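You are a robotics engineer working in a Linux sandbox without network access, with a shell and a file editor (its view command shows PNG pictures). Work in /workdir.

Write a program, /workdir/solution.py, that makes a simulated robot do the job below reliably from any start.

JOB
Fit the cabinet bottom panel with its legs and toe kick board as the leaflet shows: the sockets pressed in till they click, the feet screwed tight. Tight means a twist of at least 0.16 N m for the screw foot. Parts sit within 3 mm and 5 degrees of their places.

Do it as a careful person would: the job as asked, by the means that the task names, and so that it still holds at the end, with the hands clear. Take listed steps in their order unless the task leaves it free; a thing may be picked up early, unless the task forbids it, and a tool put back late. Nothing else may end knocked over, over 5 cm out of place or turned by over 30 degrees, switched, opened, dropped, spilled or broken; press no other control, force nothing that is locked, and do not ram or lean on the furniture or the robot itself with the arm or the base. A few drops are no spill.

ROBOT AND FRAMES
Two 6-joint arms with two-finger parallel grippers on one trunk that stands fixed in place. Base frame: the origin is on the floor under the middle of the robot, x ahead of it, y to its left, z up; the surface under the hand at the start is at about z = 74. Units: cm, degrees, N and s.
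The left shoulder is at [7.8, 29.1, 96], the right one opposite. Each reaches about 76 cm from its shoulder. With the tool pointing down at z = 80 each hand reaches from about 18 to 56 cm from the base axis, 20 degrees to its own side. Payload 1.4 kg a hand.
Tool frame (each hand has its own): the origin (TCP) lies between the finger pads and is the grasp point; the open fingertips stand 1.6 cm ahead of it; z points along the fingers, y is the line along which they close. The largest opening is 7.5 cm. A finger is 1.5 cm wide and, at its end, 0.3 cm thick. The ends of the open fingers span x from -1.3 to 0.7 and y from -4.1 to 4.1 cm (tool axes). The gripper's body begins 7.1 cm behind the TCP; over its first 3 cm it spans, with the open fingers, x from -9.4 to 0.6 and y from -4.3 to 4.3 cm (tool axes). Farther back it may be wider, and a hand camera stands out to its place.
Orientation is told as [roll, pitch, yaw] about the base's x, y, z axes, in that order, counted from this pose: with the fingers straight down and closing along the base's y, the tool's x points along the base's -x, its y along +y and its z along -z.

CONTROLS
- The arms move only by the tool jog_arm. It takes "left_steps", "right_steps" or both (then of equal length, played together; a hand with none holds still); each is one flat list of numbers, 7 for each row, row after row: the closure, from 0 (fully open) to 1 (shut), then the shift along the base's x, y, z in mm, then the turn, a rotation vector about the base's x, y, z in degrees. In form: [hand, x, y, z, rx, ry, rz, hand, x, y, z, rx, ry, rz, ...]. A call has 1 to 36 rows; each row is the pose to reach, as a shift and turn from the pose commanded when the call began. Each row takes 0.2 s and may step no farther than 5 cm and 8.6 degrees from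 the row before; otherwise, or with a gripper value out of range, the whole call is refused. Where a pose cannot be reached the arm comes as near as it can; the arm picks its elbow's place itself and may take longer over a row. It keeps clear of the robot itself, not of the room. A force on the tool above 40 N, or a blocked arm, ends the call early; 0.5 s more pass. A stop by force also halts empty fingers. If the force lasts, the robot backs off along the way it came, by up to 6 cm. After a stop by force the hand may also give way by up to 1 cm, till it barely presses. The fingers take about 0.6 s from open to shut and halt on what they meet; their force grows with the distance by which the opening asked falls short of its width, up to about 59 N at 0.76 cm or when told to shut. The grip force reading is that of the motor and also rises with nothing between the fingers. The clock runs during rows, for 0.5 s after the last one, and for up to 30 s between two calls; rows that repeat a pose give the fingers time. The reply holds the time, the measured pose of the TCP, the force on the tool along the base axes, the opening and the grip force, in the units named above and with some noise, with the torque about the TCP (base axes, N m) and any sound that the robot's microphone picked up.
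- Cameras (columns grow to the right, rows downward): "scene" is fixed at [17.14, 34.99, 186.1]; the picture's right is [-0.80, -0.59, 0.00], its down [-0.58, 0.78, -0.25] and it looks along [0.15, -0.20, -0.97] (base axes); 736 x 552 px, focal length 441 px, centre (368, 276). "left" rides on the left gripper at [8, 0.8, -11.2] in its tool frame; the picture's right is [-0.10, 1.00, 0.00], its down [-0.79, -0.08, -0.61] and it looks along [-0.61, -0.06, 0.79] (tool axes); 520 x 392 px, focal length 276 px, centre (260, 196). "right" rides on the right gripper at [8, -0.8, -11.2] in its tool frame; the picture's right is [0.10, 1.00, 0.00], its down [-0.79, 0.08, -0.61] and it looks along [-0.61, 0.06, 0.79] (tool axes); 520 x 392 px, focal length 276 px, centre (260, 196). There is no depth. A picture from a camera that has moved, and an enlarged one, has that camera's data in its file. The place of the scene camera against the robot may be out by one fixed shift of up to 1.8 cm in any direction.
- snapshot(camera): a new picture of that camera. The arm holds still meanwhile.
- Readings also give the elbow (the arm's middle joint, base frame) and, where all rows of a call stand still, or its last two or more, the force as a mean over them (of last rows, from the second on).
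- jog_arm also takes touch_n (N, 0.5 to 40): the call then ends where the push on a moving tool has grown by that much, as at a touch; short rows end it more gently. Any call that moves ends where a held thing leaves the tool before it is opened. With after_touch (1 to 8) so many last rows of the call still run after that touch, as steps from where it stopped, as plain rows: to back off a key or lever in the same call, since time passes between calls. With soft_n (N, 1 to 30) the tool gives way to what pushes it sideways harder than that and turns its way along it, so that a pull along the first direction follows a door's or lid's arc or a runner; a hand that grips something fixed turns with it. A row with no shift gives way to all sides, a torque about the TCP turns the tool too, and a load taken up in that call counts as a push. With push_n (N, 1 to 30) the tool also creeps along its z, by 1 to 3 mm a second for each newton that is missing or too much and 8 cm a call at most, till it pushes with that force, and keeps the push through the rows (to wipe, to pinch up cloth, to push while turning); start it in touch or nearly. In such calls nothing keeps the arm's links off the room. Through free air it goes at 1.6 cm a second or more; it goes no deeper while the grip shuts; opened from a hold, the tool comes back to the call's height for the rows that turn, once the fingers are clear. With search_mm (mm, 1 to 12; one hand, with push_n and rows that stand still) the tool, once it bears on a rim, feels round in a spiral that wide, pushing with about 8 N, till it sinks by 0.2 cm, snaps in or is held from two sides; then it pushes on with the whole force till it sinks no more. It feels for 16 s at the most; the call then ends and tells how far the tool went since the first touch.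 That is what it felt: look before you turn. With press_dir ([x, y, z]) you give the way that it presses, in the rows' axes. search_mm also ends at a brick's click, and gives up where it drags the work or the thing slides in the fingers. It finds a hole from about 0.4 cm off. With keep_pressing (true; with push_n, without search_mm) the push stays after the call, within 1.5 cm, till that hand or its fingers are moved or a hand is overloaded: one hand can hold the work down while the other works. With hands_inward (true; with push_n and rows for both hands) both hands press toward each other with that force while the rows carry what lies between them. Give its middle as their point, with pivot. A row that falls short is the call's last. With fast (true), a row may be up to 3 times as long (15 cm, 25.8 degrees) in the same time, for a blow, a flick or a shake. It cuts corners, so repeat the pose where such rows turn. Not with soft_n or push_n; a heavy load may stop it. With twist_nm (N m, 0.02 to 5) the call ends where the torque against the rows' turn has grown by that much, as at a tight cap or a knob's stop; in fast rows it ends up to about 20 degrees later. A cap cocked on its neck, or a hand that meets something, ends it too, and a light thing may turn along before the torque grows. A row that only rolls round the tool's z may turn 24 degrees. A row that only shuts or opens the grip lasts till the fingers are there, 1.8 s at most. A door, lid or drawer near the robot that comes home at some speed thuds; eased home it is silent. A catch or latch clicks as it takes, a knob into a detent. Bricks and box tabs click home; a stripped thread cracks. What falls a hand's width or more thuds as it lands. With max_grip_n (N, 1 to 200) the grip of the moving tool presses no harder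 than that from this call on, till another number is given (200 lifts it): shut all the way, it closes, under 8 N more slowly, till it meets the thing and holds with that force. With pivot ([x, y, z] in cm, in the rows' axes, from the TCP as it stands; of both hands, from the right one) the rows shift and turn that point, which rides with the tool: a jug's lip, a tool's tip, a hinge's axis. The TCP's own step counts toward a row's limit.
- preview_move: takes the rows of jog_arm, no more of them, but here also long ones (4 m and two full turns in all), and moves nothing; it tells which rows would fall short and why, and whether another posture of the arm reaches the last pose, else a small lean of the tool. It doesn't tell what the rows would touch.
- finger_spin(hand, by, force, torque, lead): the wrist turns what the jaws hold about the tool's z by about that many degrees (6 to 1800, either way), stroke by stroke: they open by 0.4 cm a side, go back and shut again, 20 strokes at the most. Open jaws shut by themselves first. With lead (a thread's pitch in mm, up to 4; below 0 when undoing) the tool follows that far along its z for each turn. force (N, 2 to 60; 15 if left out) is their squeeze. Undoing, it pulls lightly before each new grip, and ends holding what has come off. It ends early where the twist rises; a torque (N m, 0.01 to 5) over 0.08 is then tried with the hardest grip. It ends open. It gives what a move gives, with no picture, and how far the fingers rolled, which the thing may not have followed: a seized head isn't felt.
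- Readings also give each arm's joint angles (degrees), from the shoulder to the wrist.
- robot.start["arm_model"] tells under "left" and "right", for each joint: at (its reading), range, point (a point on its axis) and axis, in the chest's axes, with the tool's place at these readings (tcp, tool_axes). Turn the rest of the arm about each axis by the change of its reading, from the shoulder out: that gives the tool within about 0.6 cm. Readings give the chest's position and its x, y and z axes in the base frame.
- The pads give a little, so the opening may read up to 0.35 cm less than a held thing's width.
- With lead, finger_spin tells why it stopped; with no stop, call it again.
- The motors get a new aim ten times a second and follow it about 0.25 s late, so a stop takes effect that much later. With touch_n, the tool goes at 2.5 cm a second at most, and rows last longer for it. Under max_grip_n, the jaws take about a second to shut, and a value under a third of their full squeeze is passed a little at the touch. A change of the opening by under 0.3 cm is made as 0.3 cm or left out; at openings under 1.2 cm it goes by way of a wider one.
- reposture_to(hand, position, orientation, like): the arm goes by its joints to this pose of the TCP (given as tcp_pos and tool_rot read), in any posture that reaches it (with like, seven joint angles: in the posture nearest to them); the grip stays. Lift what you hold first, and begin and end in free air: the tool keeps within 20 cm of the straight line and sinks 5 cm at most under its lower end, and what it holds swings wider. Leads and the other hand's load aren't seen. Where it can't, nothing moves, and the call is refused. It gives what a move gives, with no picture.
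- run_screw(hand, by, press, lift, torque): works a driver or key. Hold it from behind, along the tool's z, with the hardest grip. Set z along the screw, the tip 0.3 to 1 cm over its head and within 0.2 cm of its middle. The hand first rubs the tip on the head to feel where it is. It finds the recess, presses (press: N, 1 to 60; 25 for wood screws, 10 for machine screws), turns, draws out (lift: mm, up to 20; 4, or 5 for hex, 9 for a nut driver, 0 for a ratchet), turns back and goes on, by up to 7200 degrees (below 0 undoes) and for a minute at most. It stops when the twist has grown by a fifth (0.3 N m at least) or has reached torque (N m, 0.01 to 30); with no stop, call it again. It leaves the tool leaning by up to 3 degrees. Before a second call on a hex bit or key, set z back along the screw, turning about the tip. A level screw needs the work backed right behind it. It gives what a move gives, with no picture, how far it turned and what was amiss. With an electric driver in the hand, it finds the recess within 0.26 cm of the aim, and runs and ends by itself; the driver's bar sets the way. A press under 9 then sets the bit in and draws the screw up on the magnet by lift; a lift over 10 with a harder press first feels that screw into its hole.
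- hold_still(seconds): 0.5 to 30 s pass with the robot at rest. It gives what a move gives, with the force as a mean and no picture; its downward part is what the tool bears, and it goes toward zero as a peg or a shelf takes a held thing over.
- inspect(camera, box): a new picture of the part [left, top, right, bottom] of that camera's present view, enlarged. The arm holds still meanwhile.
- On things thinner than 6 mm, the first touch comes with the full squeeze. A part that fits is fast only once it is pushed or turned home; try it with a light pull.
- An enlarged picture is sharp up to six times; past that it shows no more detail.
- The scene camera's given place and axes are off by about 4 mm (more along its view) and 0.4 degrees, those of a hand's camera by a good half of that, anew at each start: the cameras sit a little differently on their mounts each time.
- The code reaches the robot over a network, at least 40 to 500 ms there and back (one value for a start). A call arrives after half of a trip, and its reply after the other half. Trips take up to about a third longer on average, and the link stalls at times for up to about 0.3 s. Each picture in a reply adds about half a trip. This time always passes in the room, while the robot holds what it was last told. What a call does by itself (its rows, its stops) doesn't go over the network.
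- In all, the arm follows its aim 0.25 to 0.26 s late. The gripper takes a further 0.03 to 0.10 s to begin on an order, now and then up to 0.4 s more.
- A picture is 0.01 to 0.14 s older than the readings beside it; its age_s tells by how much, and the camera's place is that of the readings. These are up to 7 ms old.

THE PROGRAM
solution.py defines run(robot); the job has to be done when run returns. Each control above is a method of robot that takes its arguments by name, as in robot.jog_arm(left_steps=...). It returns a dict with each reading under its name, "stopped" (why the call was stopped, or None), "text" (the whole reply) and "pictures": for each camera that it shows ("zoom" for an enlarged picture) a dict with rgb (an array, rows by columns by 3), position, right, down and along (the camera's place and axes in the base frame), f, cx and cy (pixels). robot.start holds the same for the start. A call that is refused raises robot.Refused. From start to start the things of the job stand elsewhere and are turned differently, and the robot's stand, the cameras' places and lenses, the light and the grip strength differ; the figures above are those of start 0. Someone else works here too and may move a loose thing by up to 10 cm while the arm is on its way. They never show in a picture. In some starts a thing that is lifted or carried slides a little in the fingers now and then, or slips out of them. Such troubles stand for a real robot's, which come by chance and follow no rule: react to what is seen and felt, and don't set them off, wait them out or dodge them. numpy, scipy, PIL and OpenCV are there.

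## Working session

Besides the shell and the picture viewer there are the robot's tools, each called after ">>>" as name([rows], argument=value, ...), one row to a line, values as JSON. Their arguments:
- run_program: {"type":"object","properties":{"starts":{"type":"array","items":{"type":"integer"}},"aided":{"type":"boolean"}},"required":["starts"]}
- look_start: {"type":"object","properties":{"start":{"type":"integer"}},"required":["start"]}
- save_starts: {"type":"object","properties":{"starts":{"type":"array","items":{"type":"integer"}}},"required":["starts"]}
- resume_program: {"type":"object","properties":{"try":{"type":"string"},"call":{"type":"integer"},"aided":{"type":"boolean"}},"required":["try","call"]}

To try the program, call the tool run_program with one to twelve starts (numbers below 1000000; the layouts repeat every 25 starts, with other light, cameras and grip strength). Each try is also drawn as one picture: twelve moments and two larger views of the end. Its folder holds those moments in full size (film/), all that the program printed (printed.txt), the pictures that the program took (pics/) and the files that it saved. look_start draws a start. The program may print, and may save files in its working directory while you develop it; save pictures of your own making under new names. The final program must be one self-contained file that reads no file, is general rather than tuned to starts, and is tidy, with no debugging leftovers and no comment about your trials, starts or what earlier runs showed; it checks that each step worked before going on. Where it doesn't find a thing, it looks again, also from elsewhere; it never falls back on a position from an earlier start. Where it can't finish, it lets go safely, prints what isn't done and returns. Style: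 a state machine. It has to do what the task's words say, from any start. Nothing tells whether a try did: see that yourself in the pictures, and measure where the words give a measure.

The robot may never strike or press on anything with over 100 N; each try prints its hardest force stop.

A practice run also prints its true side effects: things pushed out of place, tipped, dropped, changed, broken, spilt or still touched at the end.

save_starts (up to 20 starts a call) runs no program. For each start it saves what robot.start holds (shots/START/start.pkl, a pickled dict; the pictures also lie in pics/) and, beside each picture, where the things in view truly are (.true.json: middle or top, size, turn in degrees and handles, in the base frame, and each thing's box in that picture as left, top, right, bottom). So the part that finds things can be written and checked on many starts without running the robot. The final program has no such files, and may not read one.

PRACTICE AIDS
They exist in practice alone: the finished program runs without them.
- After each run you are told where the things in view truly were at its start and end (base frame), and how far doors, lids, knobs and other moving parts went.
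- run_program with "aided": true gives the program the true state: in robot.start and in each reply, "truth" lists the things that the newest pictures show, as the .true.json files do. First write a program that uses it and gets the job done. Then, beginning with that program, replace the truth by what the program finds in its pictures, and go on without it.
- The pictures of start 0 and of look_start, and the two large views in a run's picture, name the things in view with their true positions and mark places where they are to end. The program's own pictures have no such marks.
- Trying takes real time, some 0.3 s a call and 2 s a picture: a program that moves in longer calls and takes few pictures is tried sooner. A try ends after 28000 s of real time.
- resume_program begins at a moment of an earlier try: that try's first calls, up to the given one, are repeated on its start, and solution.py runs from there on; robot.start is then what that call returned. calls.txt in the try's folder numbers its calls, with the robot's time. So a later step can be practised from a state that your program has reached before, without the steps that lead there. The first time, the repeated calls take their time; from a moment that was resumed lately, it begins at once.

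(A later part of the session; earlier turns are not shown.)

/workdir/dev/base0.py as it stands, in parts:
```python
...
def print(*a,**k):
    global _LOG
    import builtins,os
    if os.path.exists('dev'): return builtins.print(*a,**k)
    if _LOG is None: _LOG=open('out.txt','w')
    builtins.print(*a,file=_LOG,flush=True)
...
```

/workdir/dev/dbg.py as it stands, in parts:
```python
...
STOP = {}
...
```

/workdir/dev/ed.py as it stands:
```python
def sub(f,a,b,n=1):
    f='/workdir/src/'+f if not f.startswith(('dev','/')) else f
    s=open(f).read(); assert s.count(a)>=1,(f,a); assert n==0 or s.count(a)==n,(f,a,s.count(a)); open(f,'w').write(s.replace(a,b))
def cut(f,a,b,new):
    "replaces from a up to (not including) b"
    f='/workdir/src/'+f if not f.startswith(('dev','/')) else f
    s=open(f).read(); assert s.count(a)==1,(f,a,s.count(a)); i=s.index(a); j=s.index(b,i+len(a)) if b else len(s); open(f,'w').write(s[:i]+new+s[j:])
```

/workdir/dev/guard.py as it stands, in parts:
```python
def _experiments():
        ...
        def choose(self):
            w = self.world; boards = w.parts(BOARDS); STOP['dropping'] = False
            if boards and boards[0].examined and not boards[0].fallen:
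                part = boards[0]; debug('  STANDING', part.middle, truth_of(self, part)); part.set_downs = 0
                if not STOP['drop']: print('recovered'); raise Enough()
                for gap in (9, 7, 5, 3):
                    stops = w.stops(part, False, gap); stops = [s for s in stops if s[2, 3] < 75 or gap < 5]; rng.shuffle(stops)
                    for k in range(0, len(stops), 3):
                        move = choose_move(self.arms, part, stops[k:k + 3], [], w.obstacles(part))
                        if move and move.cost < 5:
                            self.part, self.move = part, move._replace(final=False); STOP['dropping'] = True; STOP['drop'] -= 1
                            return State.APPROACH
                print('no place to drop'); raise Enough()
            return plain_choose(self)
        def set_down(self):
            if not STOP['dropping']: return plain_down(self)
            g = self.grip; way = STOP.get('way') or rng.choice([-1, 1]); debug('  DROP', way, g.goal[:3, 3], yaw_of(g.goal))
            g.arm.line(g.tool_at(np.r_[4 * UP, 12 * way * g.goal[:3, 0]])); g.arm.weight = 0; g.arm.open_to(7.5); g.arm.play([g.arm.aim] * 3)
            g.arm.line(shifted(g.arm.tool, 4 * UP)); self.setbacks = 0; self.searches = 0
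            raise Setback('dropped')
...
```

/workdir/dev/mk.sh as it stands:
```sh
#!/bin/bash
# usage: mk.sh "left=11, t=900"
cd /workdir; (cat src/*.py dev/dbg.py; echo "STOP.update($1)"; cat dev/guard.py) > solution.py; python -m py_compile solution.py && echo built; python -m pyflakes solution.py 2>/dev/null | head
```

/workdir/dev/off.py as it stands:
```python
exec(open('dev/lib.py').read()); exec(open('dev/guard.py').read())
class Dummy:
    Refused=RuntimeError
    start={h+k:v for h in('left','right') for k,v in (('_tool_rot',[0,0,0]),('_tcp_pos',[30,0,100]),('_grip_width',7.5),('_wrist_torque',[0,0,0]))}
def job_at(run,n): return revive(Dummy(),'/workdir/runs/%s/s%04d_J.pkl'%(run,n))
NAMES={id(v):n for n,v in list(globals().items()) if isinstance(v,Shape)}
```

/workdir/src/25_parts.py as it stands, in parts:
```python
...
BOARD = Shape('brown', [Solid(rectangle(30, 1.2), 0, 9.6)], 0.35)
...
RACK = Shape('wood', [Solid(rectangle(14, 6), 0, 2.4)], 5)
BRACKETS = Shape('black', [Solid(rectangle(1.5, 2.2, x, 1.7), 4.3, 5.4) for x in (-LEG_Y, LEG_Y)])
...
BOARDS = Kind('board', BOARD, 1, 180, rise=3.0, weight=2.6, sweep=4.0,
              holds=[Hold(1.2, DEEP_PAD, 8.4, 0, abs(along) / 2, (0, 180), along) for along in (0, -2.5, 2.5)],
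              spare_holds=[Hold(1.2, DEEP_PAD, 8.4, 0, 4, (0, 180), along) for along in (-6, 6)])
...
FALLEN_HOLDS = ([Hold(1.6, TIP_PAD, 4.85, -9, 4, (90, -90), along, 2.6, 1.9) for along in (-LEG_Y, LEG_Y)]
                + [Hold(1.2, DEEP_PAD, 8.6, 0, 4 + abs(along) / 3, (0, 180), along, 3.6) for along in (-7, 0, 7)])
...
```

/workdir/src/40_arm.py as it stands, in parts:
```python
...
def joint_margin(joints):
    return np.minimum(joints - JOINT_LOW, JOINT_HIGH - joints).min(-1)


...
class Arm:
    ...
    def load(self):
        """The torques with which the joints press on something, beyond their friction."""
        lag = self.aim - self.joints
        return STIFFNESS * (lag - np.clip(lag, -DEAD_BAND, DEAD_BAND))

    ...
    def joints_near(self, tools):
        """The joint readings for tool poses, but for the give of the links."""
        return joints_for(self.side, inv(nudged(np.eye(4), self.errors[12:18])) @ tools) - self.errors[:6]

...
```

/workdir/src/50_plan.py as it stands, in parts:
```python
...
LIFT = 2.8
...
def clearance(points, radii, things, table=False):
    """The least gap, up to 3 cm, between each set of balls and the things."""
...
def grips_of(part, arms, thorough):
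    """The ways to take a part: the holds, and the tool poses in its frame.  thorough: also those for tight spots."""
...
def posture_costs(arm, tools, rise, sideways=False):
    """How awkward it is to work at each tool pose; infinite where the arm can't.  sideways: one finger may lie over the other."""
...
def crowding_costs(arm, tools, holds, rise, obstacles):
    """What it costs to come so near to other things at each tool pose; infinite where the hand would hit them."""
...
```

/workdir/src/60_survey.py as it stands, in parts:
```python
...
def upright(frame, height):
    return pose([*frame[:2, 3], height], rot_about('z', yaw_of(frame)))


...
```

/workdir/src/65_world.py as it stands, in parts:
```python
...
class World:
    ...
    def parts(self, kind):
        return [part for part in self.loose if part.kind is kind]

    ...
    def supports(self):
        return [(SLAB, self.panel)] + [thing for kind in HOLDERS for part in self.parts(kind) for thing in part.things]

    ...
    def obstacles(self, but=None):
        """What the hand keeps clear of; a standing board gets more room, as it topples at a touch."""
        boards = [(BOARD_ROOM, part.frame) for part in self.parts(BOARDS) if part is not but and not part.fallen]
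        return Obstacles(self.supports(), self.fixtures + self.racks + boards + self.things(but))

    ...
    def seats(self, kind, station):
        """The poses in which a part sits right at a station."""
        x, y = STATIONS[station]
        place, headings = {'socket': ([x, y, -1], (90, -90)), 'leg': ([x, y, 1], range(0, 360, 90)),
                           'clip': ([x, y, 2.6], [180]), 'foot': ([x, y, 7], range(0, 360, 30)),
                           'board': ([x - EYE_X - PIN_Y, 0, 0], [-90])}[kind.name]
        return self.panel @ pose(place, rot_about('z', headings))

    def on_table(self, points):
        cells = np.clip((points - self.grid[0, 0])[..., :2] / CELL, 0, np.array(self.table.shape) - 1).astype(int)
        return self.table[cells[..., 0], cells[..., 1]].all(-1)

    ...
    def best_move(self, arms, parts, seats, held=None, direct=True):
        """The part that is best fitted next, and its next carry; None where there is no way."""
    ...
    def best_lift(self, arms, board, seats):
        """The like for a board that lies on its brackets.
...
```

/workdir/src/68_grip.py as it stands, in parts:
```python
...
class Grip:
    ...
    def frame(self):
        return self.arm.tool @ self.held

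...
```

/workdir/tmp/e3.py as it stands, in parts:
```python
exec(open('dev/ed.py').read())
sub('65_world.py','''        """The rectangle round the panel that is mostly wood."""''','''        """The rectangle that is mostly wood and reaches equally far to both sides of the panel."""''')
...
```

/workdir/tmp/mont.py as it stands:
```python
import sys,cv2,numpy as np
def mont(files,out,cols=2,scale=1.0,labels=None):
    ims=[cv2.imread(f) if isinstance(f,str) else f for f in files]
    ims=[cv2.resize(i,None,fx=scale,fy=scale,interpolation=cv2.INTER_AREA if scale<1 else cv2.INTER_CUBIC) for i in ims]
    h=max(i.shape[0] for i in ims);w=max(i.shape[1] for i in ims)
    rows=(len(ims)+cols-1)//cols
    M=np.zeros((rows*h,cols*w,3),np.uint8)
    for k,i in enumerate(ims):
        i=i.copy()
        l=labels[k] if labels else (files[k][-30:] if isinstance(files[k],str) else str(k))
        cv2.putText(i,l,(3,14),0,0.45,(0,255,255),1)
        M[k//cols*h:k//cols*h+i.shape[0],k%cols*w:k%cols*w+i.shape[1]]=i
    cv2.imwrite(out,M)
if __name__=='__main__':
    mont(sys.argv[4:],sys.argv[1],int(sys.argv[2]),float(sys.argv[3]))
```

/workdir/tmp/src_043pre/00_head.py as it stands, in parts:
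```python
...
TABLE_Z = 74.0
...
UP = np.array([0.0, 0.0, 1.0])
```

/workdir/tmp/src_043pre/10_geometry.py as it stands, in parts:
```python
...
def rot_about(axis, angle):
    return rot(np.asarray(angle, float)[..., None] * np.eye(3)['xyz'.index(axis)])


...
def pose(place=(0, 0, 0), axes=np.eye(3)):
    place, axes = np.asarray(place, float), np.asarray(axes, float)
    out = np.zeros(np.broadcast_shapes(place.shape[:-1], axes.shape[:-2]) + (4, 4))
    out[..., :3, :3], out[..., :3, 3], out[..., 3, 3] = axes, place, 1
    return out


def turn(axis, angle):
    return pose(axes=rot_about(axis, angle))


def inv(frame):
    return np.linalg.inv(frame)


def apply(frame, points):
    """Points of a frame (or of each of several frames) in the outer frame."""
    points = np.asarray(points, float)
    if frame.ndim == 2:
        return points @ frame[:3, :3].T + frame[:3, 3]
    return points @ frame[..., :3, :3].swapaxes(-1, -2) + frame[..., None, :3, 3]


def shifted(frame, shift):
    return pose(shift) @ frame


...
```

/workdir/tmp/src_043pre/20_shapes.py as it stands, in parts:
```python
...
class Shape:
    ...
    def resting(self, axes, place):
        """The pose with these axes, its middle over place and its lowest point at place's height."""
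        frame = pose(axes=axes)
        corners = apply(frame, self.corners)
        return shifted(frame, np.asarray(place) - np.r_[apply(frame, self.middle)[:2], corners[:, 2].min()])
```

```bash
cd /workdir && cat > tmp/c4.py <<'E'
exec(open('dev/off.py').read())
j=job_at('042_start217',657); w=j.world; b=w.parts(BOARDS)[0]
pivot=pose([0,2.8,4.8])
for place,head in (([33,-42],0),([33,-42],180),([33,-42],90),([33,-42],-90),([30,35],0),([30,35],180),([45,40],90),([45,40],-90),([24,0],90),([24,0],-90)):
    b.frame=BOARD.resting(rot_about('z',head)@rot_about('x',-90),[*place,TABLE_Z+2.2])@pivot@turn('x',24)@inv(pivot)
    holds,grips=grips_of(b,j.arms,False); k=[i for i,h in enumerate(holds) if h in FALLEN_HOLDS and h.across==0]
    holds=[holds[i] for i in k]; T=b.frame@grips[k]; out=[]
    for a in j.arms:
        c=posture_costs(a,T,LIFT,True); f=np.flatnonzero(np.isfinite(c))
        cc=crowding_costs(a,T[f],[holds[i] for i in f],LIFT,w.obstacles(b)) if len(f) else np.array([])
        able=(T[:,2,2]<-.25); J=a.joints_near(T[able]); m=joint_margin(J)
        out.append('%s posture %d free %d best margin %.0f %s'%(a.name,len(f),np.isfinite(cc).sum(),m.max(),J[m.argmax()].round()))
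    print(place,head,len(k),out)
E
python tmp/c4.py
```

```text
[33, -42] 0 44 ['left posture 14 free 0 best margin 18 [ 74.  86.  43. -15. 103.  85.]', 'right posture 34 free 20 best margin 31 [  7.  47. 143. -57. 147. -36.]']Traceback (most recent call last):
  File "/workdir/tmp/c4.py", line 12, in <module>
    out.append('%s posture %d free %d best margin %.0f %s'%(a.name,len(f),np.isfinite(cc).sum(),m.max(),J[m.argmax()].round()))
                                                                                                ~~~~~^^
    return umr_maximum(a, axis, None, out, keepdims, initial, where)
ValueError: zero-size array to reduction operation maximum which has no identity
```

```bash
cd /workdir && cat > tmp/c5.py <<'E'
exec(open('dev/off.py').read())
import time
rng=np.random.default_rng(1); res={}
for run in ('042_start217','042_start200','042_start203','042_start209'):
    n=[int(f[-10:-6]) for f in sorted(glob.glob('runs/%s/s*_J.pkl'%run)) if len(pickle.load(open(f,'rb'))['steps'])==1][0]
    j=job_at(run,n); w=j.world; b=w.parts(BOARDS)[0]; home=b.frame
    w.racks=[(RACK, upright(b.frame, TABLE_Z))]; seat=w.seats(BOARDS,2)[0]
    for trial in range(7):
        while True:
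            s=rng.random(); place=(1-s)*home[:3,3]+s*seat[:3,3]+rng.normal(0,5,3); head=rng.uniform(0,360)
            F=BOARD.resting(rot_about('z',head)@rot_about('x',-90),[*place[:2],TABLE_Z+2.2]); P=apply(F,BOARD.points)
            if clearance(P,0,w.obstacles(b).others)>0.2 and w.on_table(apply(F,[[-10.5,0,4.8],[10.5,0,4.8]])): break
        if clearance(apply(F,BRACKETS.points),0,w.supports())<0: F=shifted(F,1.8*UP)
        b.frame=F; r=w.best_lift(j.arms,b,seat[None]); a='%.0f'%r[1].cost if r else '-'
        b.frame=BOARD.resting(rot_about('z',head)@rot_about('x',90),[*place[:2],TABLE_Z])
        if clearance(apply(b.frame,BOARD.points),0,w.supports())<0: b.frame=shifted(b.frame,1.8*UP)
        r=w.best_move(j.arms,[b],seat[None]); print(run,place[:2].round(),'%.0f'%head,'down',a,'back','%.0f'%r[1].cost if r else '-')
E
python tmp/c5.py
```

```text
042_start217 [41. -9.] 112 down 18 back 18
042_start217 [ 35. -11.] 10 down 16 back 10
042_start217 [36. -4.] 109 down - back 18
042_start217 [29. -8.] 302 down - back 12
042_start217 [ 37. -19.] 347 down 17 back 10
042_start217 [38. -3.] 299 down 19 back 10
042_start217 [ 43. -15.] 161 down 16 back 18
042_start200 [ 36. -22.] 182 down 18 back 10
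042_start200 [ 39. -16.] 356 down 16 back 10
042_start200 [ 29. -14.] 287 down - back 18
042_start200 [ 49. -10.] 33 down 17 back 11
042_start200 [25. -3.] 283 down - back 19
042_start200 [ 34. -17.] 202 down 16 back 18
042_start200 [ 31. -14.] 135 down - back 18
042_start203 [ 34. -26.] 243 down - back 13
042_start203 [ 35. -36.] 44 down 18 back 12
042_start203 [39. -9.] 139 down 18 back 18
042_start203 [ 44. -26.] 293 down 16 back 10
042_start203 [ 37. -25.] 346 down 16 back 10
042_start203 [ 35. -10.] 61 down - back 11
042_start203 [ 38. -25.] 151 down 16 back 16
042_start209 [ 31. -11.] 313 down - back 10
042_start209 [ 34. -14.] 152 down 18 back 18
042_start209 [ 37. -21.] 199 down 19 back 10
042_start209 [ 45. -20.] 347 down 17 back 10
042_start209 [ 38. -18.] 7 down 16 back 10
042_start209 [ 26. -24.] 269 down - back 19
042_start209 [ 36. -11.] 180 down 16 back 10
```

```bash
cd /workdir && python - <<'E'
exec(open('dev/ed.py').read())
sub('dev/guard.py',"way = STOP.get('way') or rng.choice([-1, 1])","way = -1 if STOP['drop'] % 2 else 1")
sub('dev/guard.py',"if move and move.cost < 5:","if move and move.cost < 5 and move.target[0, 3] > 38 and abs(move.target[1, 3]) > 25:")
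sub('dev/guard.py',"for k in range(0, len(stops), 3):","for k in range(0, len(stops), 2):")
sub('dev/guard.py',"stops[k:k + 3]","stops[k:k + 2]")
E
sh dev/mk.sh "t=560, drop=2, setbacks=6"
```

```text
built
```

>>> run_program(starts=[4,17,0,15], aided=true)

```text
start 4: the program ran to its end; ended at 108 s after 51 calls; force stops 0; side effects: none; picture: runs/044_start4/film.png
truly, at the start (base frame, cm): plinth leg middle [55.9, 8.9, 77.8], turned 35.0 degrees; plinth leg middle [57.6, 15.2, 77.8], turned -169.0 degrees; plinth leg middle [56.6, 2.6, 77.8], turned -109.0 degrees; plinth leg middle [22.6, 12.5, 77.8], turned 62.0 degrees; kick clip middle [30.3, 53.0, 74.8], turned -49.0 degrees; kick clip middle [33.1, 44.1, 74.8], turned -135.0 degrees; toe kick board middle [38.7, -24.8, 79.4], turned 5.0 degrees; leg socket middle [23.8, 37.1, 75.8], turned -114.0 degrees; screw foot middle [29.9, -4.9, 75.8], turned -89.0 degrees; leg socket middle [58.8, 63.1, 75.8], turned -79.0 degrees; screw foot middle [23.1, -10.6, 75.6], turned 96.0 degrees; leg socket middle [36.6, 65.5, 75.8], turned -95.0 degrees; screw foot middle [58.3, -11.6, 75.6], turned -7.0 degrees; leg socket middle [56.8, 28.7, 75.8], turned -75.0 degrees; screw foot middle [37.9, -12.7, 75.8], turned -89.0 degrees; cabinet bottom panel middle [39.9, 20.0, 74.9], turned -90.0 degrees
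truly, at the end (base frame, cm): plinth leg middle [55.9, 8.9, 77.8], turned 35.0 degrees; plinth leg middle [57.6, 15.2, 77.8], turned -169.0 degrees; plinth leg middle [56.6, 2.6, 77.8], turned -109.0 degrees; plinth leg middle [22.6, 12.5, 77.8], turned 62.0 degrees; kick clip middle [30.3, 53.0, 74.8], turned -49.0 degrees; kick clip middle [33.1, 44.1, 74.8], turned -135.0 degrees; toe kick board middle [38.7, -24.8, 79.4], turned 5.0 degrees; leg socket middle [23.8, 37.1, 75.8], turned -114.0 degrees; screw foot middle [29.9, -4.9, 75.8], turned -89.0 degrees; leg socket middle [58.8, 63.1, 75.8], turned -79.0 degrees; screw foot middle [23.1, -10.6, 75.6], turned 96.0 degrees; leg socket middle [36.6, 65.5, 75.8], turned -95.0 degrees; screw foot middle [58.3, -11.6, 75.6], turned -7.0 degrees; leg socket middle [56.8, 28.7, 75.8], turned -75.0 degrees; screw foot middle [37.9, -12.7, 75.8], turned -89.0 degrees; board holder middle [38.8, -25.9, 75.2], turned -175.0 degrees
no place to drop
stopped early

start 17: the program ran to its end; ended at 334 s after 141 calls; force stops 0; side effects: none; picture: runs/044_start17/film.png
truly, at the start (base frame, cm): plinth leg middle [56.9, 13.2, 77.8], turned 76.0 degrees; plinth leg middle [21.0, -24.3, 77.8], turned 119.0 degrees; plinth leg middle [51.0, -12.2, 78.0], turned -90.0 degrees; plinth leg middle [61.9, -10.8, 77.8], turned -95.0 degrees; kick clip middle [30.7, 38.1, 74.8], turned -91.0 degrees; kick clip middle [31.6, 31.0, 74.8], turned 55.0 degrees; toe kick board middle [42.6, -31.1, 79.4], turned -9.0 degrees; leg socket middle [33.2, 53.8, 75.8], turned -179.0 degrees; screw foot middle [23.6, 6.5, 75.6], turned 112.0 degrees; leg socket middle [22.8, 38.5, 75.8], turned -88.0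 degrees; screw foot middle [23.0, -9.9, 75.6], turned -93.0 degrees; leg socket middle [59.9, 27.0, 75.8], turned -59.0 degrees; screw foot middle [55.5, -22.0, 75.7], turned 77.0 degrees; leg socket middle [50.3, 54.2, 75.8], turned -177.0 degrees; screw foot middle [36.1, -20.2, 75.8], turned -90.0 degrees; socket holder middle [46.0, 37.0, 74.9], turned -90.0 degrees
truly, at the end (base frame, cm): plinth leg middle [56.9, 13.2, 77.8], turned 76.0 degrees; plinth leg middle [21.0, -24.3, 77.8], turned 119.0 degrees; plinth leg middle [51.0, -12.2, 78.0], turned -90.0 degrees; plinth leg middle [61.9, -10.8, 77.8], turned -95.0 degrees; kick clip middle [30.7, 38.1, 74.8], turned -91.0 degrees; kick clip middle [31.6, 31.0, 74.8], turned 55.0 degrees; toe kick board middle [60.8, -40.5, 76.8], turned 13.0 degrees; leg socket middle [33.2, 53.8, 75.8], turned -179.0 degrees; screw foot middle [23.6, 6.5, 75.6], turned 112.0 degrees; leg socket middle [22.8, 38.5, 75.8], turned -88.0 degrees; screw foot middle [23.0, -9.9, 75.6], turned -93.0 degrees; leg socket middle [59.9, 27.0, 75.8], turned -59.0 degrees; screw foot middle [56.2, -17.5, 75.6], turned -19.0 degrees; leg socket middle [50.3, 54.2, 75.8], turned -177.0 degrees; screw foot middle [36.1, -20.2, 75.8], turned -90.0 degrees; board holder middle [45.5, -32.2, 75.2], turned 154.0 degrees
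stopped early

start 0: the program ran to its end; ended at 109 s after 52 calls; force stops 0; side effects: none; picture: runs/044_start0/film.png
truly, at the start (base frame, cm): plinth leg middle [61.2, -25.3, 75.5], turned -103.0 degrees; plinth leg middle [44.9, -40.9, 77.8], turned -90.0 degrees; plinth leg middle [49.2, -25.9, 77.8], turned 164.0 degrees; plinth leg middle [58.3, -17.6, 77.8], turned -141.0 degrees; kick clip middle [25.0, 14.8, 74.8], turned 0.0 degrees; kick clip middle [29.9, 39.4, 74.8], turned 22.0 degrees; toe kick board middle [41.9, -31.5, 79.4], turned 2.0 degrees; leg socket middle [60.9, 40.9, 75.8], turned 59.0 degrees; screw foot middle [22.8, -8.8, 75.6], turned 156.0 degrees; leg socket middle [39.5, 54.9, 75.8], turned -149.0 degrees; screw foot middle [23.4, -17.0, 75.6], turned 172.0 degrees; leg socket middle [60.1, 50.1, 75.8], turned -74.0 degrees; screw foot middle [57.4, 13.9, 75.6], turned 21.0 degrees; leg socket middle [50.0, 32.7, 76.6], turned -90.0 degrees; screw foot middle [36.1, -20.2, 75.8], turned -90.0 degrees; cabinet bottom panel middle [39.9, 10.0, 74.9], turned -90.0 degrees
truly, at the end (base frame, cm): plinth leg middle [61.2, -25.3, 75.5], turned -103.0 degrees; plinth leg middle [44.9, -40.9, 77.8], turned -90.0 degrees; plinth leg middle [49.2, -25.9, 77.8], turned 164.0 degrees; plinth leg middle [58.3, -17.6, 77.8], turned -141.0 degrees; kick clip middle [25.0, 14.8, 74.8], turned 0.0 degrees; kick clip middle [29.9, 39.4, 74.8], turned 22.0 degrees; toe kick board middle [41.9, -31.5, 79.4], turned 2.0 degrees; leg socket middle [60.9, 40.9, 75.8], turned 59.0 degrees; screw foot middle [22.8, -8.8, 75.6], turned 156.0 degrees; leg socket middle [39.5, 54.9, 75.8], turned -149.0 degrees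; screw foot middle [23.4, -17.0, 75.6], turned 172.0 degrees; leg socket middle [60.1, 50.1, 75.8], turned -74.0 degrees; screw foot middle [57.4, 13.9, 75.6], turned 21.0 degrees; leg socket middle [50.0, 32.7, 76.6], turned -90.0 degrees; screw foot middle [36.1, -20.2, 75.8], turned -90.0 degrees; board holder middle [41.9, -32.5, 75.2], turned -178.0 degrees
no place to drop
stopped early

start 15: the program ran to its end; ended at 247 s after 144 calls; force stops 0; side effects: none; picture: runs/044_start15/film.png
truly, at the start (base frame, cm): plinth leg middle [46.5, -7.9, 78.0], turned -95.0 degrees; plinth leg middle [34.5, -32.3, 77.8], turned -177.0 degrees; plinth leg middle [61.1, 14.2, 77.8], turned -85.0 degrees; plinth leg middle [67.4, -21.5, 77.8], turned 17.0 degrees; kick clip middle [36.5, 47.1, 74.8], turned -100.0 degrees; kick clip middle [32.6, 35.8, 74.8], turned -112.0 degrees; toe kick board middle [43.3, -25.0, 79.4], turned 1.0 degrees; leg socket middle [44.7, 56.4, 75.8], turned 167.0 degrees; screw foot middle [28.8, 1.7, 75.6], turned -159.0 degrees; leg socket middle [29.5, 24.5, 75.8], turned -84.0 degrees; screw foot middle [30.3, -14.6, 75.8], turned -95.0 degrees; leg socket middle [62.1, 56.6, 75.8], turned -83.0 degrees; screw foot middle [64.1, 3.8, 75.6], turned 135.0 degrees; leg socket middle [64.0, 23.7, 75.8], turned 26.0 degrees; screw foot middle [38.1, -15.2, 75.8], turned -95.0 degrees; leg holder middle [42.3, -11.6, 74.9], turned -95.0 degrees
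truly, at the end (base frame, cm): plinth leg middle [46.5, -7.9, 78.0], turned -95.0 degrees; plinth leg middle [34.5, -32.3, 77.8], turned -177.0 degrees; plinth leg middle [61.1, 14.2, 77.8], turned -85.0 degrees; plinth leg middle [85.1, -32.5, 75.5], turned 118.0 degrees; kick clip middle [36.5, 47.1, 74.8], turned -100.0 degrees; kick clip middle [32.6, 35.8, 74.8], turned -112.0 degrees; toe kick board middle [61.6, -28.9, 78.8], turned 30.0 degrees; leg socket middle [44.7, 56.4, 75.8], turned 167.0 degrees; screw foot middle [28.8, 1.7, 75.6], turned -159.0 degrees; leg socket middle [29.5, 24.5, 75.8], turned -84.0 degrees; screw foot middle [30.3, -14.6, 75.8], turned -95.0 degrees; leg socket middle [62.1, 56.6, 75.8], turned -83.0 degrees; screw foot middle [64.1, 3.8, 75.6], turned 135.0 degrees; leg socket middle [64.0, 23.7, 75.8], turned 26.0 degrees; screw foot middle [38.1, -15.2, 75.8], turned -95.0 degrees; board holder middle [43.3, -26.1, 75.2], turned -179.0 degrees
recovered
stopped early
```

```bash
cd /workdir; for s in 17 15; do echo "--- $s"; sed -n '/DROP/,$p' runs/044_start$s/out.txt | grep -v "== \|panel \[\|cand \|  W \| by \|push \|resync\|missing\|reply\|facing\|inhand\|arrived\|lifted" | sed "s/\['0[^]]*\]//" | tr -s ' ' | cut -c1-170 | head -60; done
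```

```text
--- 17
[56 112] DROP -1 [ 57.72 -35.83 74. ] 45.00000000000001
[59 118] SETBACK dropped
[65 123] gone foot [ 53.98 -23.13 75.56] 0.2615815172458625 1.4151414141414143
[67 140] measure [ -7.24 6.2 2.1 -123.95 -128.54 3.63] 0.92 0.89 0.96 [ 52.88 -31.8 76.81] TRUE [54.6, -30.6, 75.8] yaw 46.0 tilt 80
[67 140] yaw 46.1 lean 79.7 yz -0.98
[69 143] measure [ -6.76 6.56 1.72 124.81 129.59 -2.03] 0.93 0.90 0.96 [ 52.91 -31.8 76.82] TRUE [54.6, -30.6, 75.8] yaw 46.0 tilt 80
[69 143] yaw 46.1 lean 79.8 yz -0.98
[71 146] measure [ -6.79 6.56 1.7 -124.82 -129.66 1.99] 0.93 0.90 0.95 [ 52.91 -31.8 76.81] TRUE [54.6, -30.6, 75.8] yaw 46.0 tilt 80
[71 146] yaw 46.1 lean 79.7 yz -0.98
[77 169] measure [ -6.86 6.74 1.78 -124.47 -129.89 2.02] 0.93 0.90 0.96 [ 52.87 -31.57 76.81] TRUE [54.6, -30.6, 75.8] yaw 46.0 tilt 80
[77 169] yaw 46.4 lean 79.5 yz -0.98
[79 171] measure [ -6.8 6.57 1.73 124.16 130.13 -2.08] 0.95 0.90 0.96 [ 52.89 -31.54 76.81] TRUE [54.6, -30.6, 75.8] yaw 46.0 tilt 80
[79 171] yaw 46.3 lean 79.7 yz -0.98
[81 173] measure [ -6.82 6.51 1.72 124.26 130.19 -1.87] 0.94 0.89 0.96 [ 52.89 -31.56 76.81] TRUE [54.6, -30.6, 75.8] yaw 46.0 tilt 80
[81 173] yaw 46.3 lean 79.7 yz -0.98
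[81 173] move board [ 53.35 -32. 76.61] lean 66 False right (1.2, (-1.0, -1.0), 8.6, 0) tilt 67 cost 23.5 False [ 40.28 -18.27 75.8 ]
[84 185] grasp [-0.24 -0.05 0.03 0.1 0.25 -0.21] 1.18 [ 0.29 -0.19 0.93 -1.29 -0.83 0.11]
[89 196] level [ 0. 0. 2.04 0. -0.78 0. ]
[90 198] level [ 0. 0. 0.03 -0. -0.04 -0. ]
[91 199] press -0.01 0 -> [ 0.54 -0.48 -0.01 -0.23 0.14 -0.31] F -0.2 1.16
[94 202] put 0.49 [ 40.28 -18.27 80.6 ] TRUE [43.0, -17.0, 80.6] yaw -45.0 tilt 0
[96 205] measure [ 0.28 -0.33 -0.16 0.11 -0.2 -0.07] 0.89 1.00 0.75 [ 40.55 -18.61 80.44] TRUE [43.0, -17.0, 80.6] yaw -45.0 tilt 0
[96 205] yaw -45.1 lean 0.0 yz 0.00
[98 207] measure [ 0.03 0.03 -0.03 0.11 -0.2 0.01] 0.89 1.00 0.74 [ 40.57 -18.58 80.41] TRUE [43.0, -17.0, 80.6] yaw -45.0 tilt 0
[98 207] yaw -45.1 lean 0.0 yz 0.00
[100 210] measure [ 0. -0.01 0. 0.09 -0.19 -0. ] 0.90 1.00 0.76 [ 40.58 -18.59 80.41] TRUE [43.0, -17.0, 80.6] yaw -45.0 tilt 0
[100 210] yaw -45.1 lean 0.0 yz 0.00
[100 210] STANDING [ 40.59 -18.58 80.41] TRUE [43.0, -17.0, 80.6] yaw -45.0 tilt 0
[102 214] seen [ 0. 0.02 0.01 0.08 -0.08 0.05] 0.78 0.70 0.42 TRUE [43.0, -17.0, 80.6] yaw -45.0 tilt 0
[104 217] grasp [ 0.07 -0.03 0.12 -0.11 -0.26 0.1 ] 1.18 [ 0.03 0. 0.12 0.03 -0.26 0.14]
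[106 222] DROP 1 [ 57.72 -35.83 74. ] 15.000000000000002
[109 227] SETBACK dropped
[115 234] gone foot [ 55.08 -21.08 75.68] 0.0425603810128394 1.001
[117 242] measure [-0.03 -0.19 0.02 0.13 -0.2 -0.25] 0.95 0.91 0.93 [ 58.64 -41.34 75.84] TRUE [60.8, -40.5, 76.8] yaw 13.0 tilt 105
[117 242] yaw 12.2 lean 104.8 yz 0.97
[123 265] measure [-0.1 -0. -0.06 -0.19 -0.51 0.16] 0.96 0.98 0.93 [ 58.7 -41.09 75.86] TRUE [60.8, -40.5, 76.8] yaw 13.0 tilt 105
[123 265] yaw 12.4 lean 104.6 yz 0.97
[129 287] measure [-0.06 0.17 -0.06 -0.17 -0.47 0.32] 0.95 1.00 0.93 [ 58.71 -41.06 75.85] TRUE [60.8, -40.5, 76.8] yaw 13.0 tilt 105
[129 287] yaw 12.4 lean 104.6 yz 0.97
[135 310] measure [-0.1 0.18 -0.08 -0.12 -0.41 0.29] 0.96 1.00 0.93 [ 58.69 -41.06 75.83] TRUE [60.8, -40.5, 76.8] yaw 13.0 tilt 105
[135 310] yaw 12.4 lean 104.7 yz 0.97
[141 334] measure [-0.07 0.21 -0.05 -0.19 -0.46 0.36] 0.96 0.98 0.93 [ 58.71 -41.06 75.88] TRUE [60.8, -40.5, 76.8] yaw 13.0 tilt 105
[141 334] yaw 12.4 lean 104.6 yz 0.97
[141 334] cpu 144
--- 15
[56 103] DROP -1 [ 55.55 -26.48 74. ] -105.00000000000001
[58 107] SETBACK it found no way there; nothing moved
[60 108] SETBACK it found no way there; nothing moved
[62 111] SETBACK it found no way there; nothing moved
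[64 112] SETBACK it found no way there; nothing moved
[77 126] gone leg [ 66. -23.03 77.76] 0.003203661502017961 1.001
[79 139] measure [ 9.2 -2.95 -0.06 47.85 173.16 -1.54] 0.83 1.00 0.89 [ 60.65 -28.43 76.61] TRUE [62.3, -26.7, 75.6] yaw -105.0 tilt 90
[79 139] yaw -105.5 lean 90.2 yz -1.00
[81 141] measure [ 9.27 -2.77 -0.07 48.34 173.36 -1.52] 0.84 1.00 0.91 [ 60.67 -28.63 76.58] TRUE [62.3, -26.7, 75.6] yaw -105.0 tilt 90
[81 141] yaw -105.7 lean 90.2 yz -1.00
[83 142] measure [ 9.21 -2.56 -0.04 -48.53 -173.32 1.39] 0.85 1.00 0.90 [ 60.63 -28.6 76.58] TRUE [62.3, -26.7, 75.6] yaw -105.0 tilt 90
[83 142] yaw -105.6 lean 90.2 yz -1.00
[83 142] move board [ 61.72 -28.91 76.34] lean 66 False right (1.2, (-1.0, -1.0), 8.6, 0) tilt 66 cost 24.6 False [ 45.57 -13.96 75.8 ]
[86 153] grasp [-0.05 -0.08 0.09 -0.1 -0.39 0.06] 1.17 [ 0.24 -0.1 0.49 -1.03 -0.95 0.44]
[92 170] level [ 0. 0. 1.02 0. -0.27 0. ]
[93 172] level [ 0. 0. -0.02 0. 0.13 -0. ]
[94 173] press 0.01 0 -> [ 0.38 -0.01 0.03 -0.13 -0.1 -0.05] F -0.0 1.17
[97 176] put 0.39 [ 45.57 -13.96 80.6 ] TRUE [47.9, -11.7, 80.6] yaw 150.0 tilt 180
[99 179] measure [ 0.51 -0.21 -0.08 0.12 -0.1 0.11] 0.92 1.00 0.74 [ 46.07 -14.18 80.52] TRUE [47.9, -11.7, 80.6] yaw 150.0 tilt 180
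[99 179] yaw -29.9 lean 0.0 yz 0.00
[101 181] measure [ 0.02 -0.08 -0.03 0.1 -0.1 -0.09] 0.97 1.00 0.76 [ 46.09 -14.26 80.49] TRUE [47.9, -11.7, 80.6] yaw 150.0 tilt 180
[101 181] yaw -30.0 lean 0.0 yz 0.00
[103 183] measure [ 0.07 0. 0.03 0.13 -0.12 0.02] 0.97 1.00 0.75 [ 46.16 -14.26 80.52] TRUE [47.9, -11.7, 80.6] yaw 150.0 tilt 180
[103 183] yaw -30.0 lean 0.0 yz 0.00
[103 183] STANDING [ 46.17 -14.25 80.52] TRUE [47.9, -11.7, 80.6] yaw 150.0 tilt 180
[105 187] seen [-0.09 -0.07 0. -0.17 0.12 -0.04] 0.86 0.69 0.39 TRUE [47.9, -11.7, 80.6] yaw 150.0 tilt 180
[107 190] grasp [-0.04 0.21 0.03 -0.01 -0.27 0.06] 1.17 [-0.1 0.13 -0.07 -0.19 -0.04 0.04]
[109 195] DROP 1 [ 58.04 -31.48 74. ] 59.99999999999999
[112 200] SETBACK dropped
[115 203] SETBACK it found no way there; nothing moved
[118 206] move board [ 53.43 -31.17 85.31] lean 11 False right (1.6, (-0.15, 0.9), 4.85, -9) tilt 19 cost 12.4 False [ 45.57 -13.96 75.8 ]
[120 210] seen [ 0.11 -0.12 0.02 0.1 -0.13 -0.25] 0.00 0.70 0.00 TRUE [60.3, -32.5, 75.6] yaw -120.0 tilt 90
[124 222] measure [-0.02 -0.23 0.02 -0.3 -0.36 -0.01] 0.98 1.00 0.92 [ 58.59 -34.15 74.77] TRUE [60.3, -32.5, 75.6] yaw -120.0 tilt 90
[124 222] yaw -119.8 lean 89.8 yz 1.00
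[124 222] move board [ 58.59 -34.15 74.77] lean 90 False right (1.6, (-0.15, 0.9), 4.85, -9) tilt 49 cost 21.4 False [ 60.54 -31.49 74. ]
[126 226] seen [-0.06 0.03 -0.28 -0.09 -0.1 -0.41] 0.82 0.63 0.87 TRUE [60.3, -32.5, 75.6] yaw -120.0 tilt 90
[128 229] grasp [-0.11 -0.07 0.17 -0.13 -0.11 -0.07] 1.55 [ 0.02 -0.03 0.28 -0.14 -0.35 -0.12]
[133 240] level [ 0. -0. 0.21 -0. 0.11 0. ]
[134 241] press -0.00 0 -> [ 0.1 0.06 0.01 -0.21 -0.11 0.26] F 0.1 1.55
[137 244] put 0.83 [ 60.54 -31.49 78.8 ] TRUE [61.6, -28.9, 78.8] yaw 30.0 tilt 0
[139 246] measure [ 0.04 -0.14 -0.01 -0.29 -0.16 0.25] 0.93 1.00 0.81 [ 60.56 -31.6 78.79] TRUE [61.6, -28.9, 78.8] yaw 30.0 tilt 0
[139 246] yaw 30.2 lean 0.0 yz 0.00
[139 246] STANDING [ 60.58 -31.63 78.8 ] TRUE [61.6, -28.9, 78.8] yaw 30.0 tilt 0
[139 246] cpu 54
```

```bash
cd /workdir && grep "facing" runs/044_start15/out.txt | tr -s ' '; grep "facing" runs/044_start17/out.txt | tr -s ' ' | sed -n 9,12p; sed -n '/^\[56 103\] DROP/,/^\[66 /p' runs/044_start15/out.txt | cut -c1-200; sed -n 55,66p runs/044_start15/calls.txt; python tmp/mont.py tmp/m.png 2 0.7 runs/044_start15/k0099_facing.jpg runs/044_start15/k0101_facing.jpg runs/044_start15/k0103_facing.jpg runs/044_start17/k0096_facing.jpg
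```

```text
[48 71] facing [ 1.78 -0.75]
[50 90] facing [ 1.06 -0.17]
[77 126] facing [-1.77 0.03 -0.03 -1.07]
[79 139] facing [-0.57 -0.03 0.07 -1.21]
[81 141] facing [-1.12 -0.03 0.07 -2.39]
[83 142] facing [-1.71 -0.03 0.07 -3.57]
[99 179] facing [ 0.07 -0.62 -1.22 -0.03]
[101 181] facing [ 0.07 -1.21 -2.41 -0.03]
[103 183] facing [ 0.07 -1.8 -3.6 -0.03]
[122 213] facing [ 0.4 -0.03 0.01 1.59]
[124 222] facing [ 0.98 -0.03 -0.03 0.14]
[139 246] facing [ 0.55 -0.62 -1.23 -0.15]
[79 171] facing [-2.42 -0.03 0.07 -1.91]
[81 173] facing [-3.61 -0.03 0.07 -2.81]
[96 205] facing [ 0.07 -0.61 -1.21 -0.03]
[98 207] facing [ 0.07 -1.2 -2.39 -0.03]
55 97.8 s jog_arm
56 103.3 s jog_arm
57 105.9 s jog_arm
58 106.7 s reposture_to
59 107.7 s jog_arm
60 108.5 s reposture_to
61 109.8 s jog_arm
62 110.6 s reposture_to
63 111.7 s jog_arm
64 112.4 s reposture_to
65 113.8 s jog_arm
66 114.8 s jog_arm
```

View /workdir/tmp/m.png

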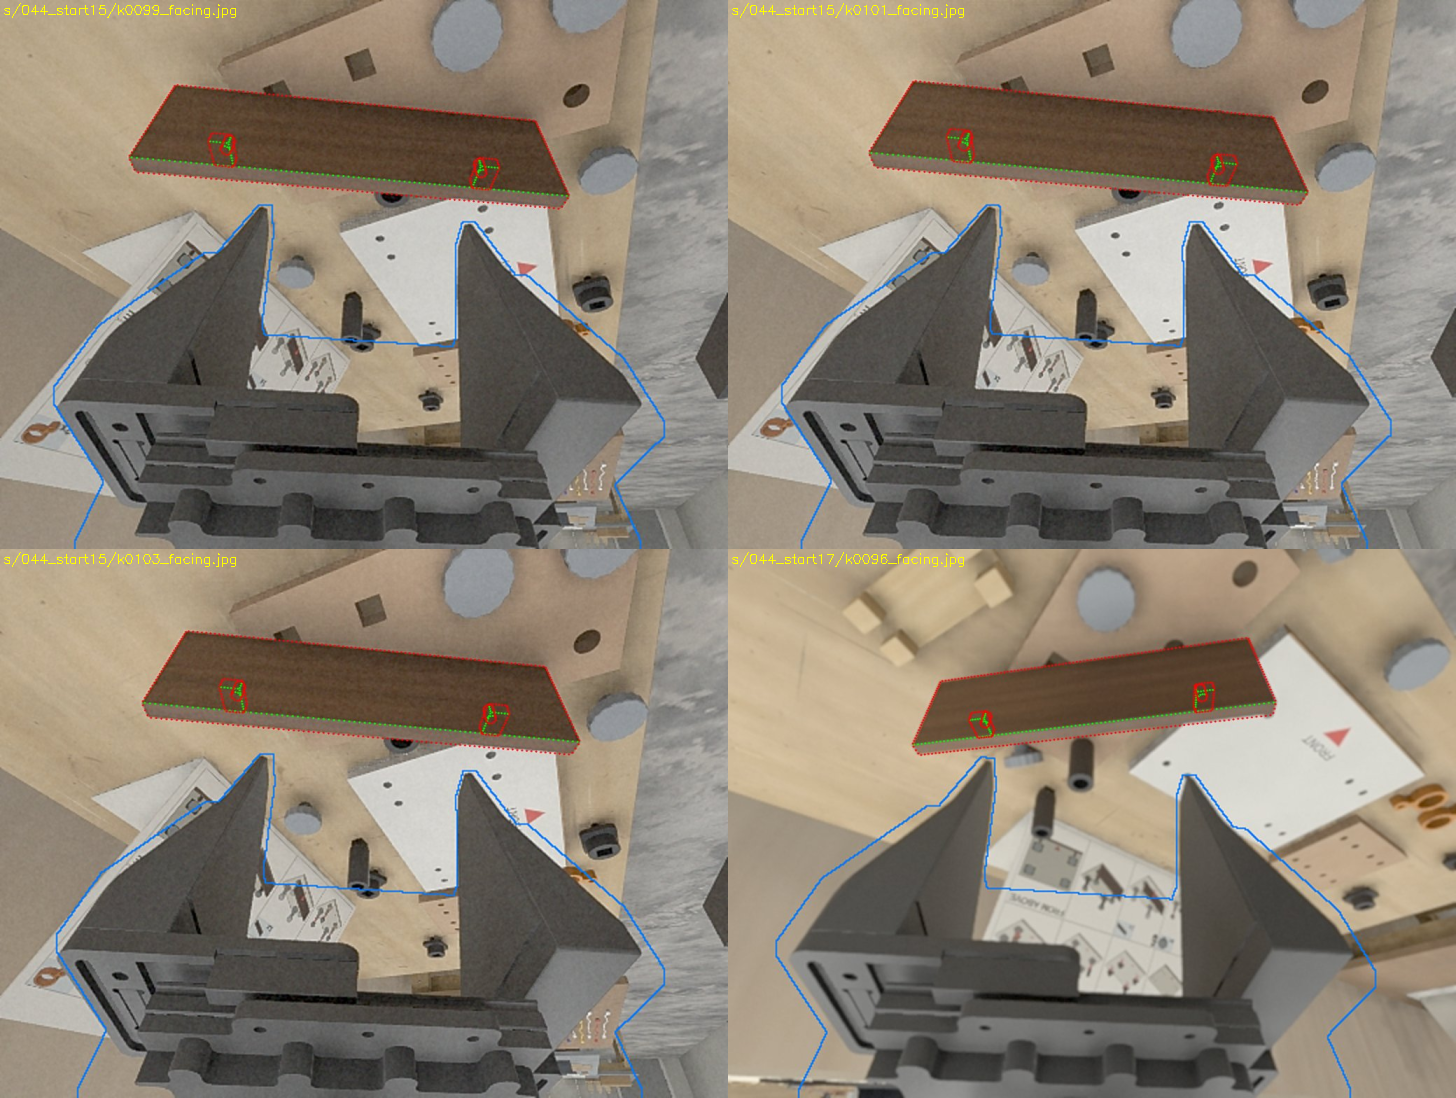

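```bash
cd /workdir && grep -n "SHORT\|no way" runs/044_start15/out.txt | cut -c1-330 | head -8; python - <<'E'
import pickle,glob
d=pickle.load(open(glob.glob('/workdir/shots/*/start.pkl')[0],'rb'))
print([j['range'] for j in d['arm_model']['right']['joints']] if 'joints' in d['arm_model']['right'] else d['arm_model']['right'].keys())
E
```

```text
103:[57 106]   SHORT ['right hand out of reach, approached as far as the arm can: row 10 (row 10: joint 4 at its end (1 is at the shoulder); short by 1.0 cm and 4.0 degrees)'] [ -1.62  70.58  26.    93.8   79.83 105.14] [ -0.94  67.51  31.04  87.69  80.76 105.92]
104:[58 107] SETBACK it found no way there; nothing moved
106:[59 108]   SHORT ['right hand out of reach, approached as far as the arm can: row 2 (row 2: joint 4 at its end (1 is at the shoulder); short by 1.0 cm and 0.0 degrees)'] [ -0.88  66.52  26.    93.51  80.73 105.9 ] [ -0.68  66.45  31.98  87.98  80.69 106.05]
107:[60 108] SETBACK it found no way there; nothing moved
109:[61 110]   SHORT ['right hand out of reach, approached as far as the arm can: row 3 (row 3: joint 4 at its end (1 is at the shoulder); short by 1.1 cm and 0.0 degrees)'] [ -0.79  66.18  25.83  94.22  80.51 105.91] [ -0.77  63.13  35.67  87.18  80.54 105.89]
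110:[62 111] SETBACK it found no way there; nothing moved
112:[63 112]   SHORT ['right hand out of reach, approached as far as the arm can: row 2 (row 2: joint 4 at its end (1 is at the shoulder); short by 0.7 cm and 0.0 degrees)'] [ -0.83  65.23  25.83  95.12  80.54 105.83] [ -0.85  62.08  36.25  87.43  80.5  105.84]
113:[64 112] SETBACK it found no way there; nothing moved
dict_keys(['at', 'range', 'point', 'axis', 'slides', 'tcp', 'tool_axes'])
```

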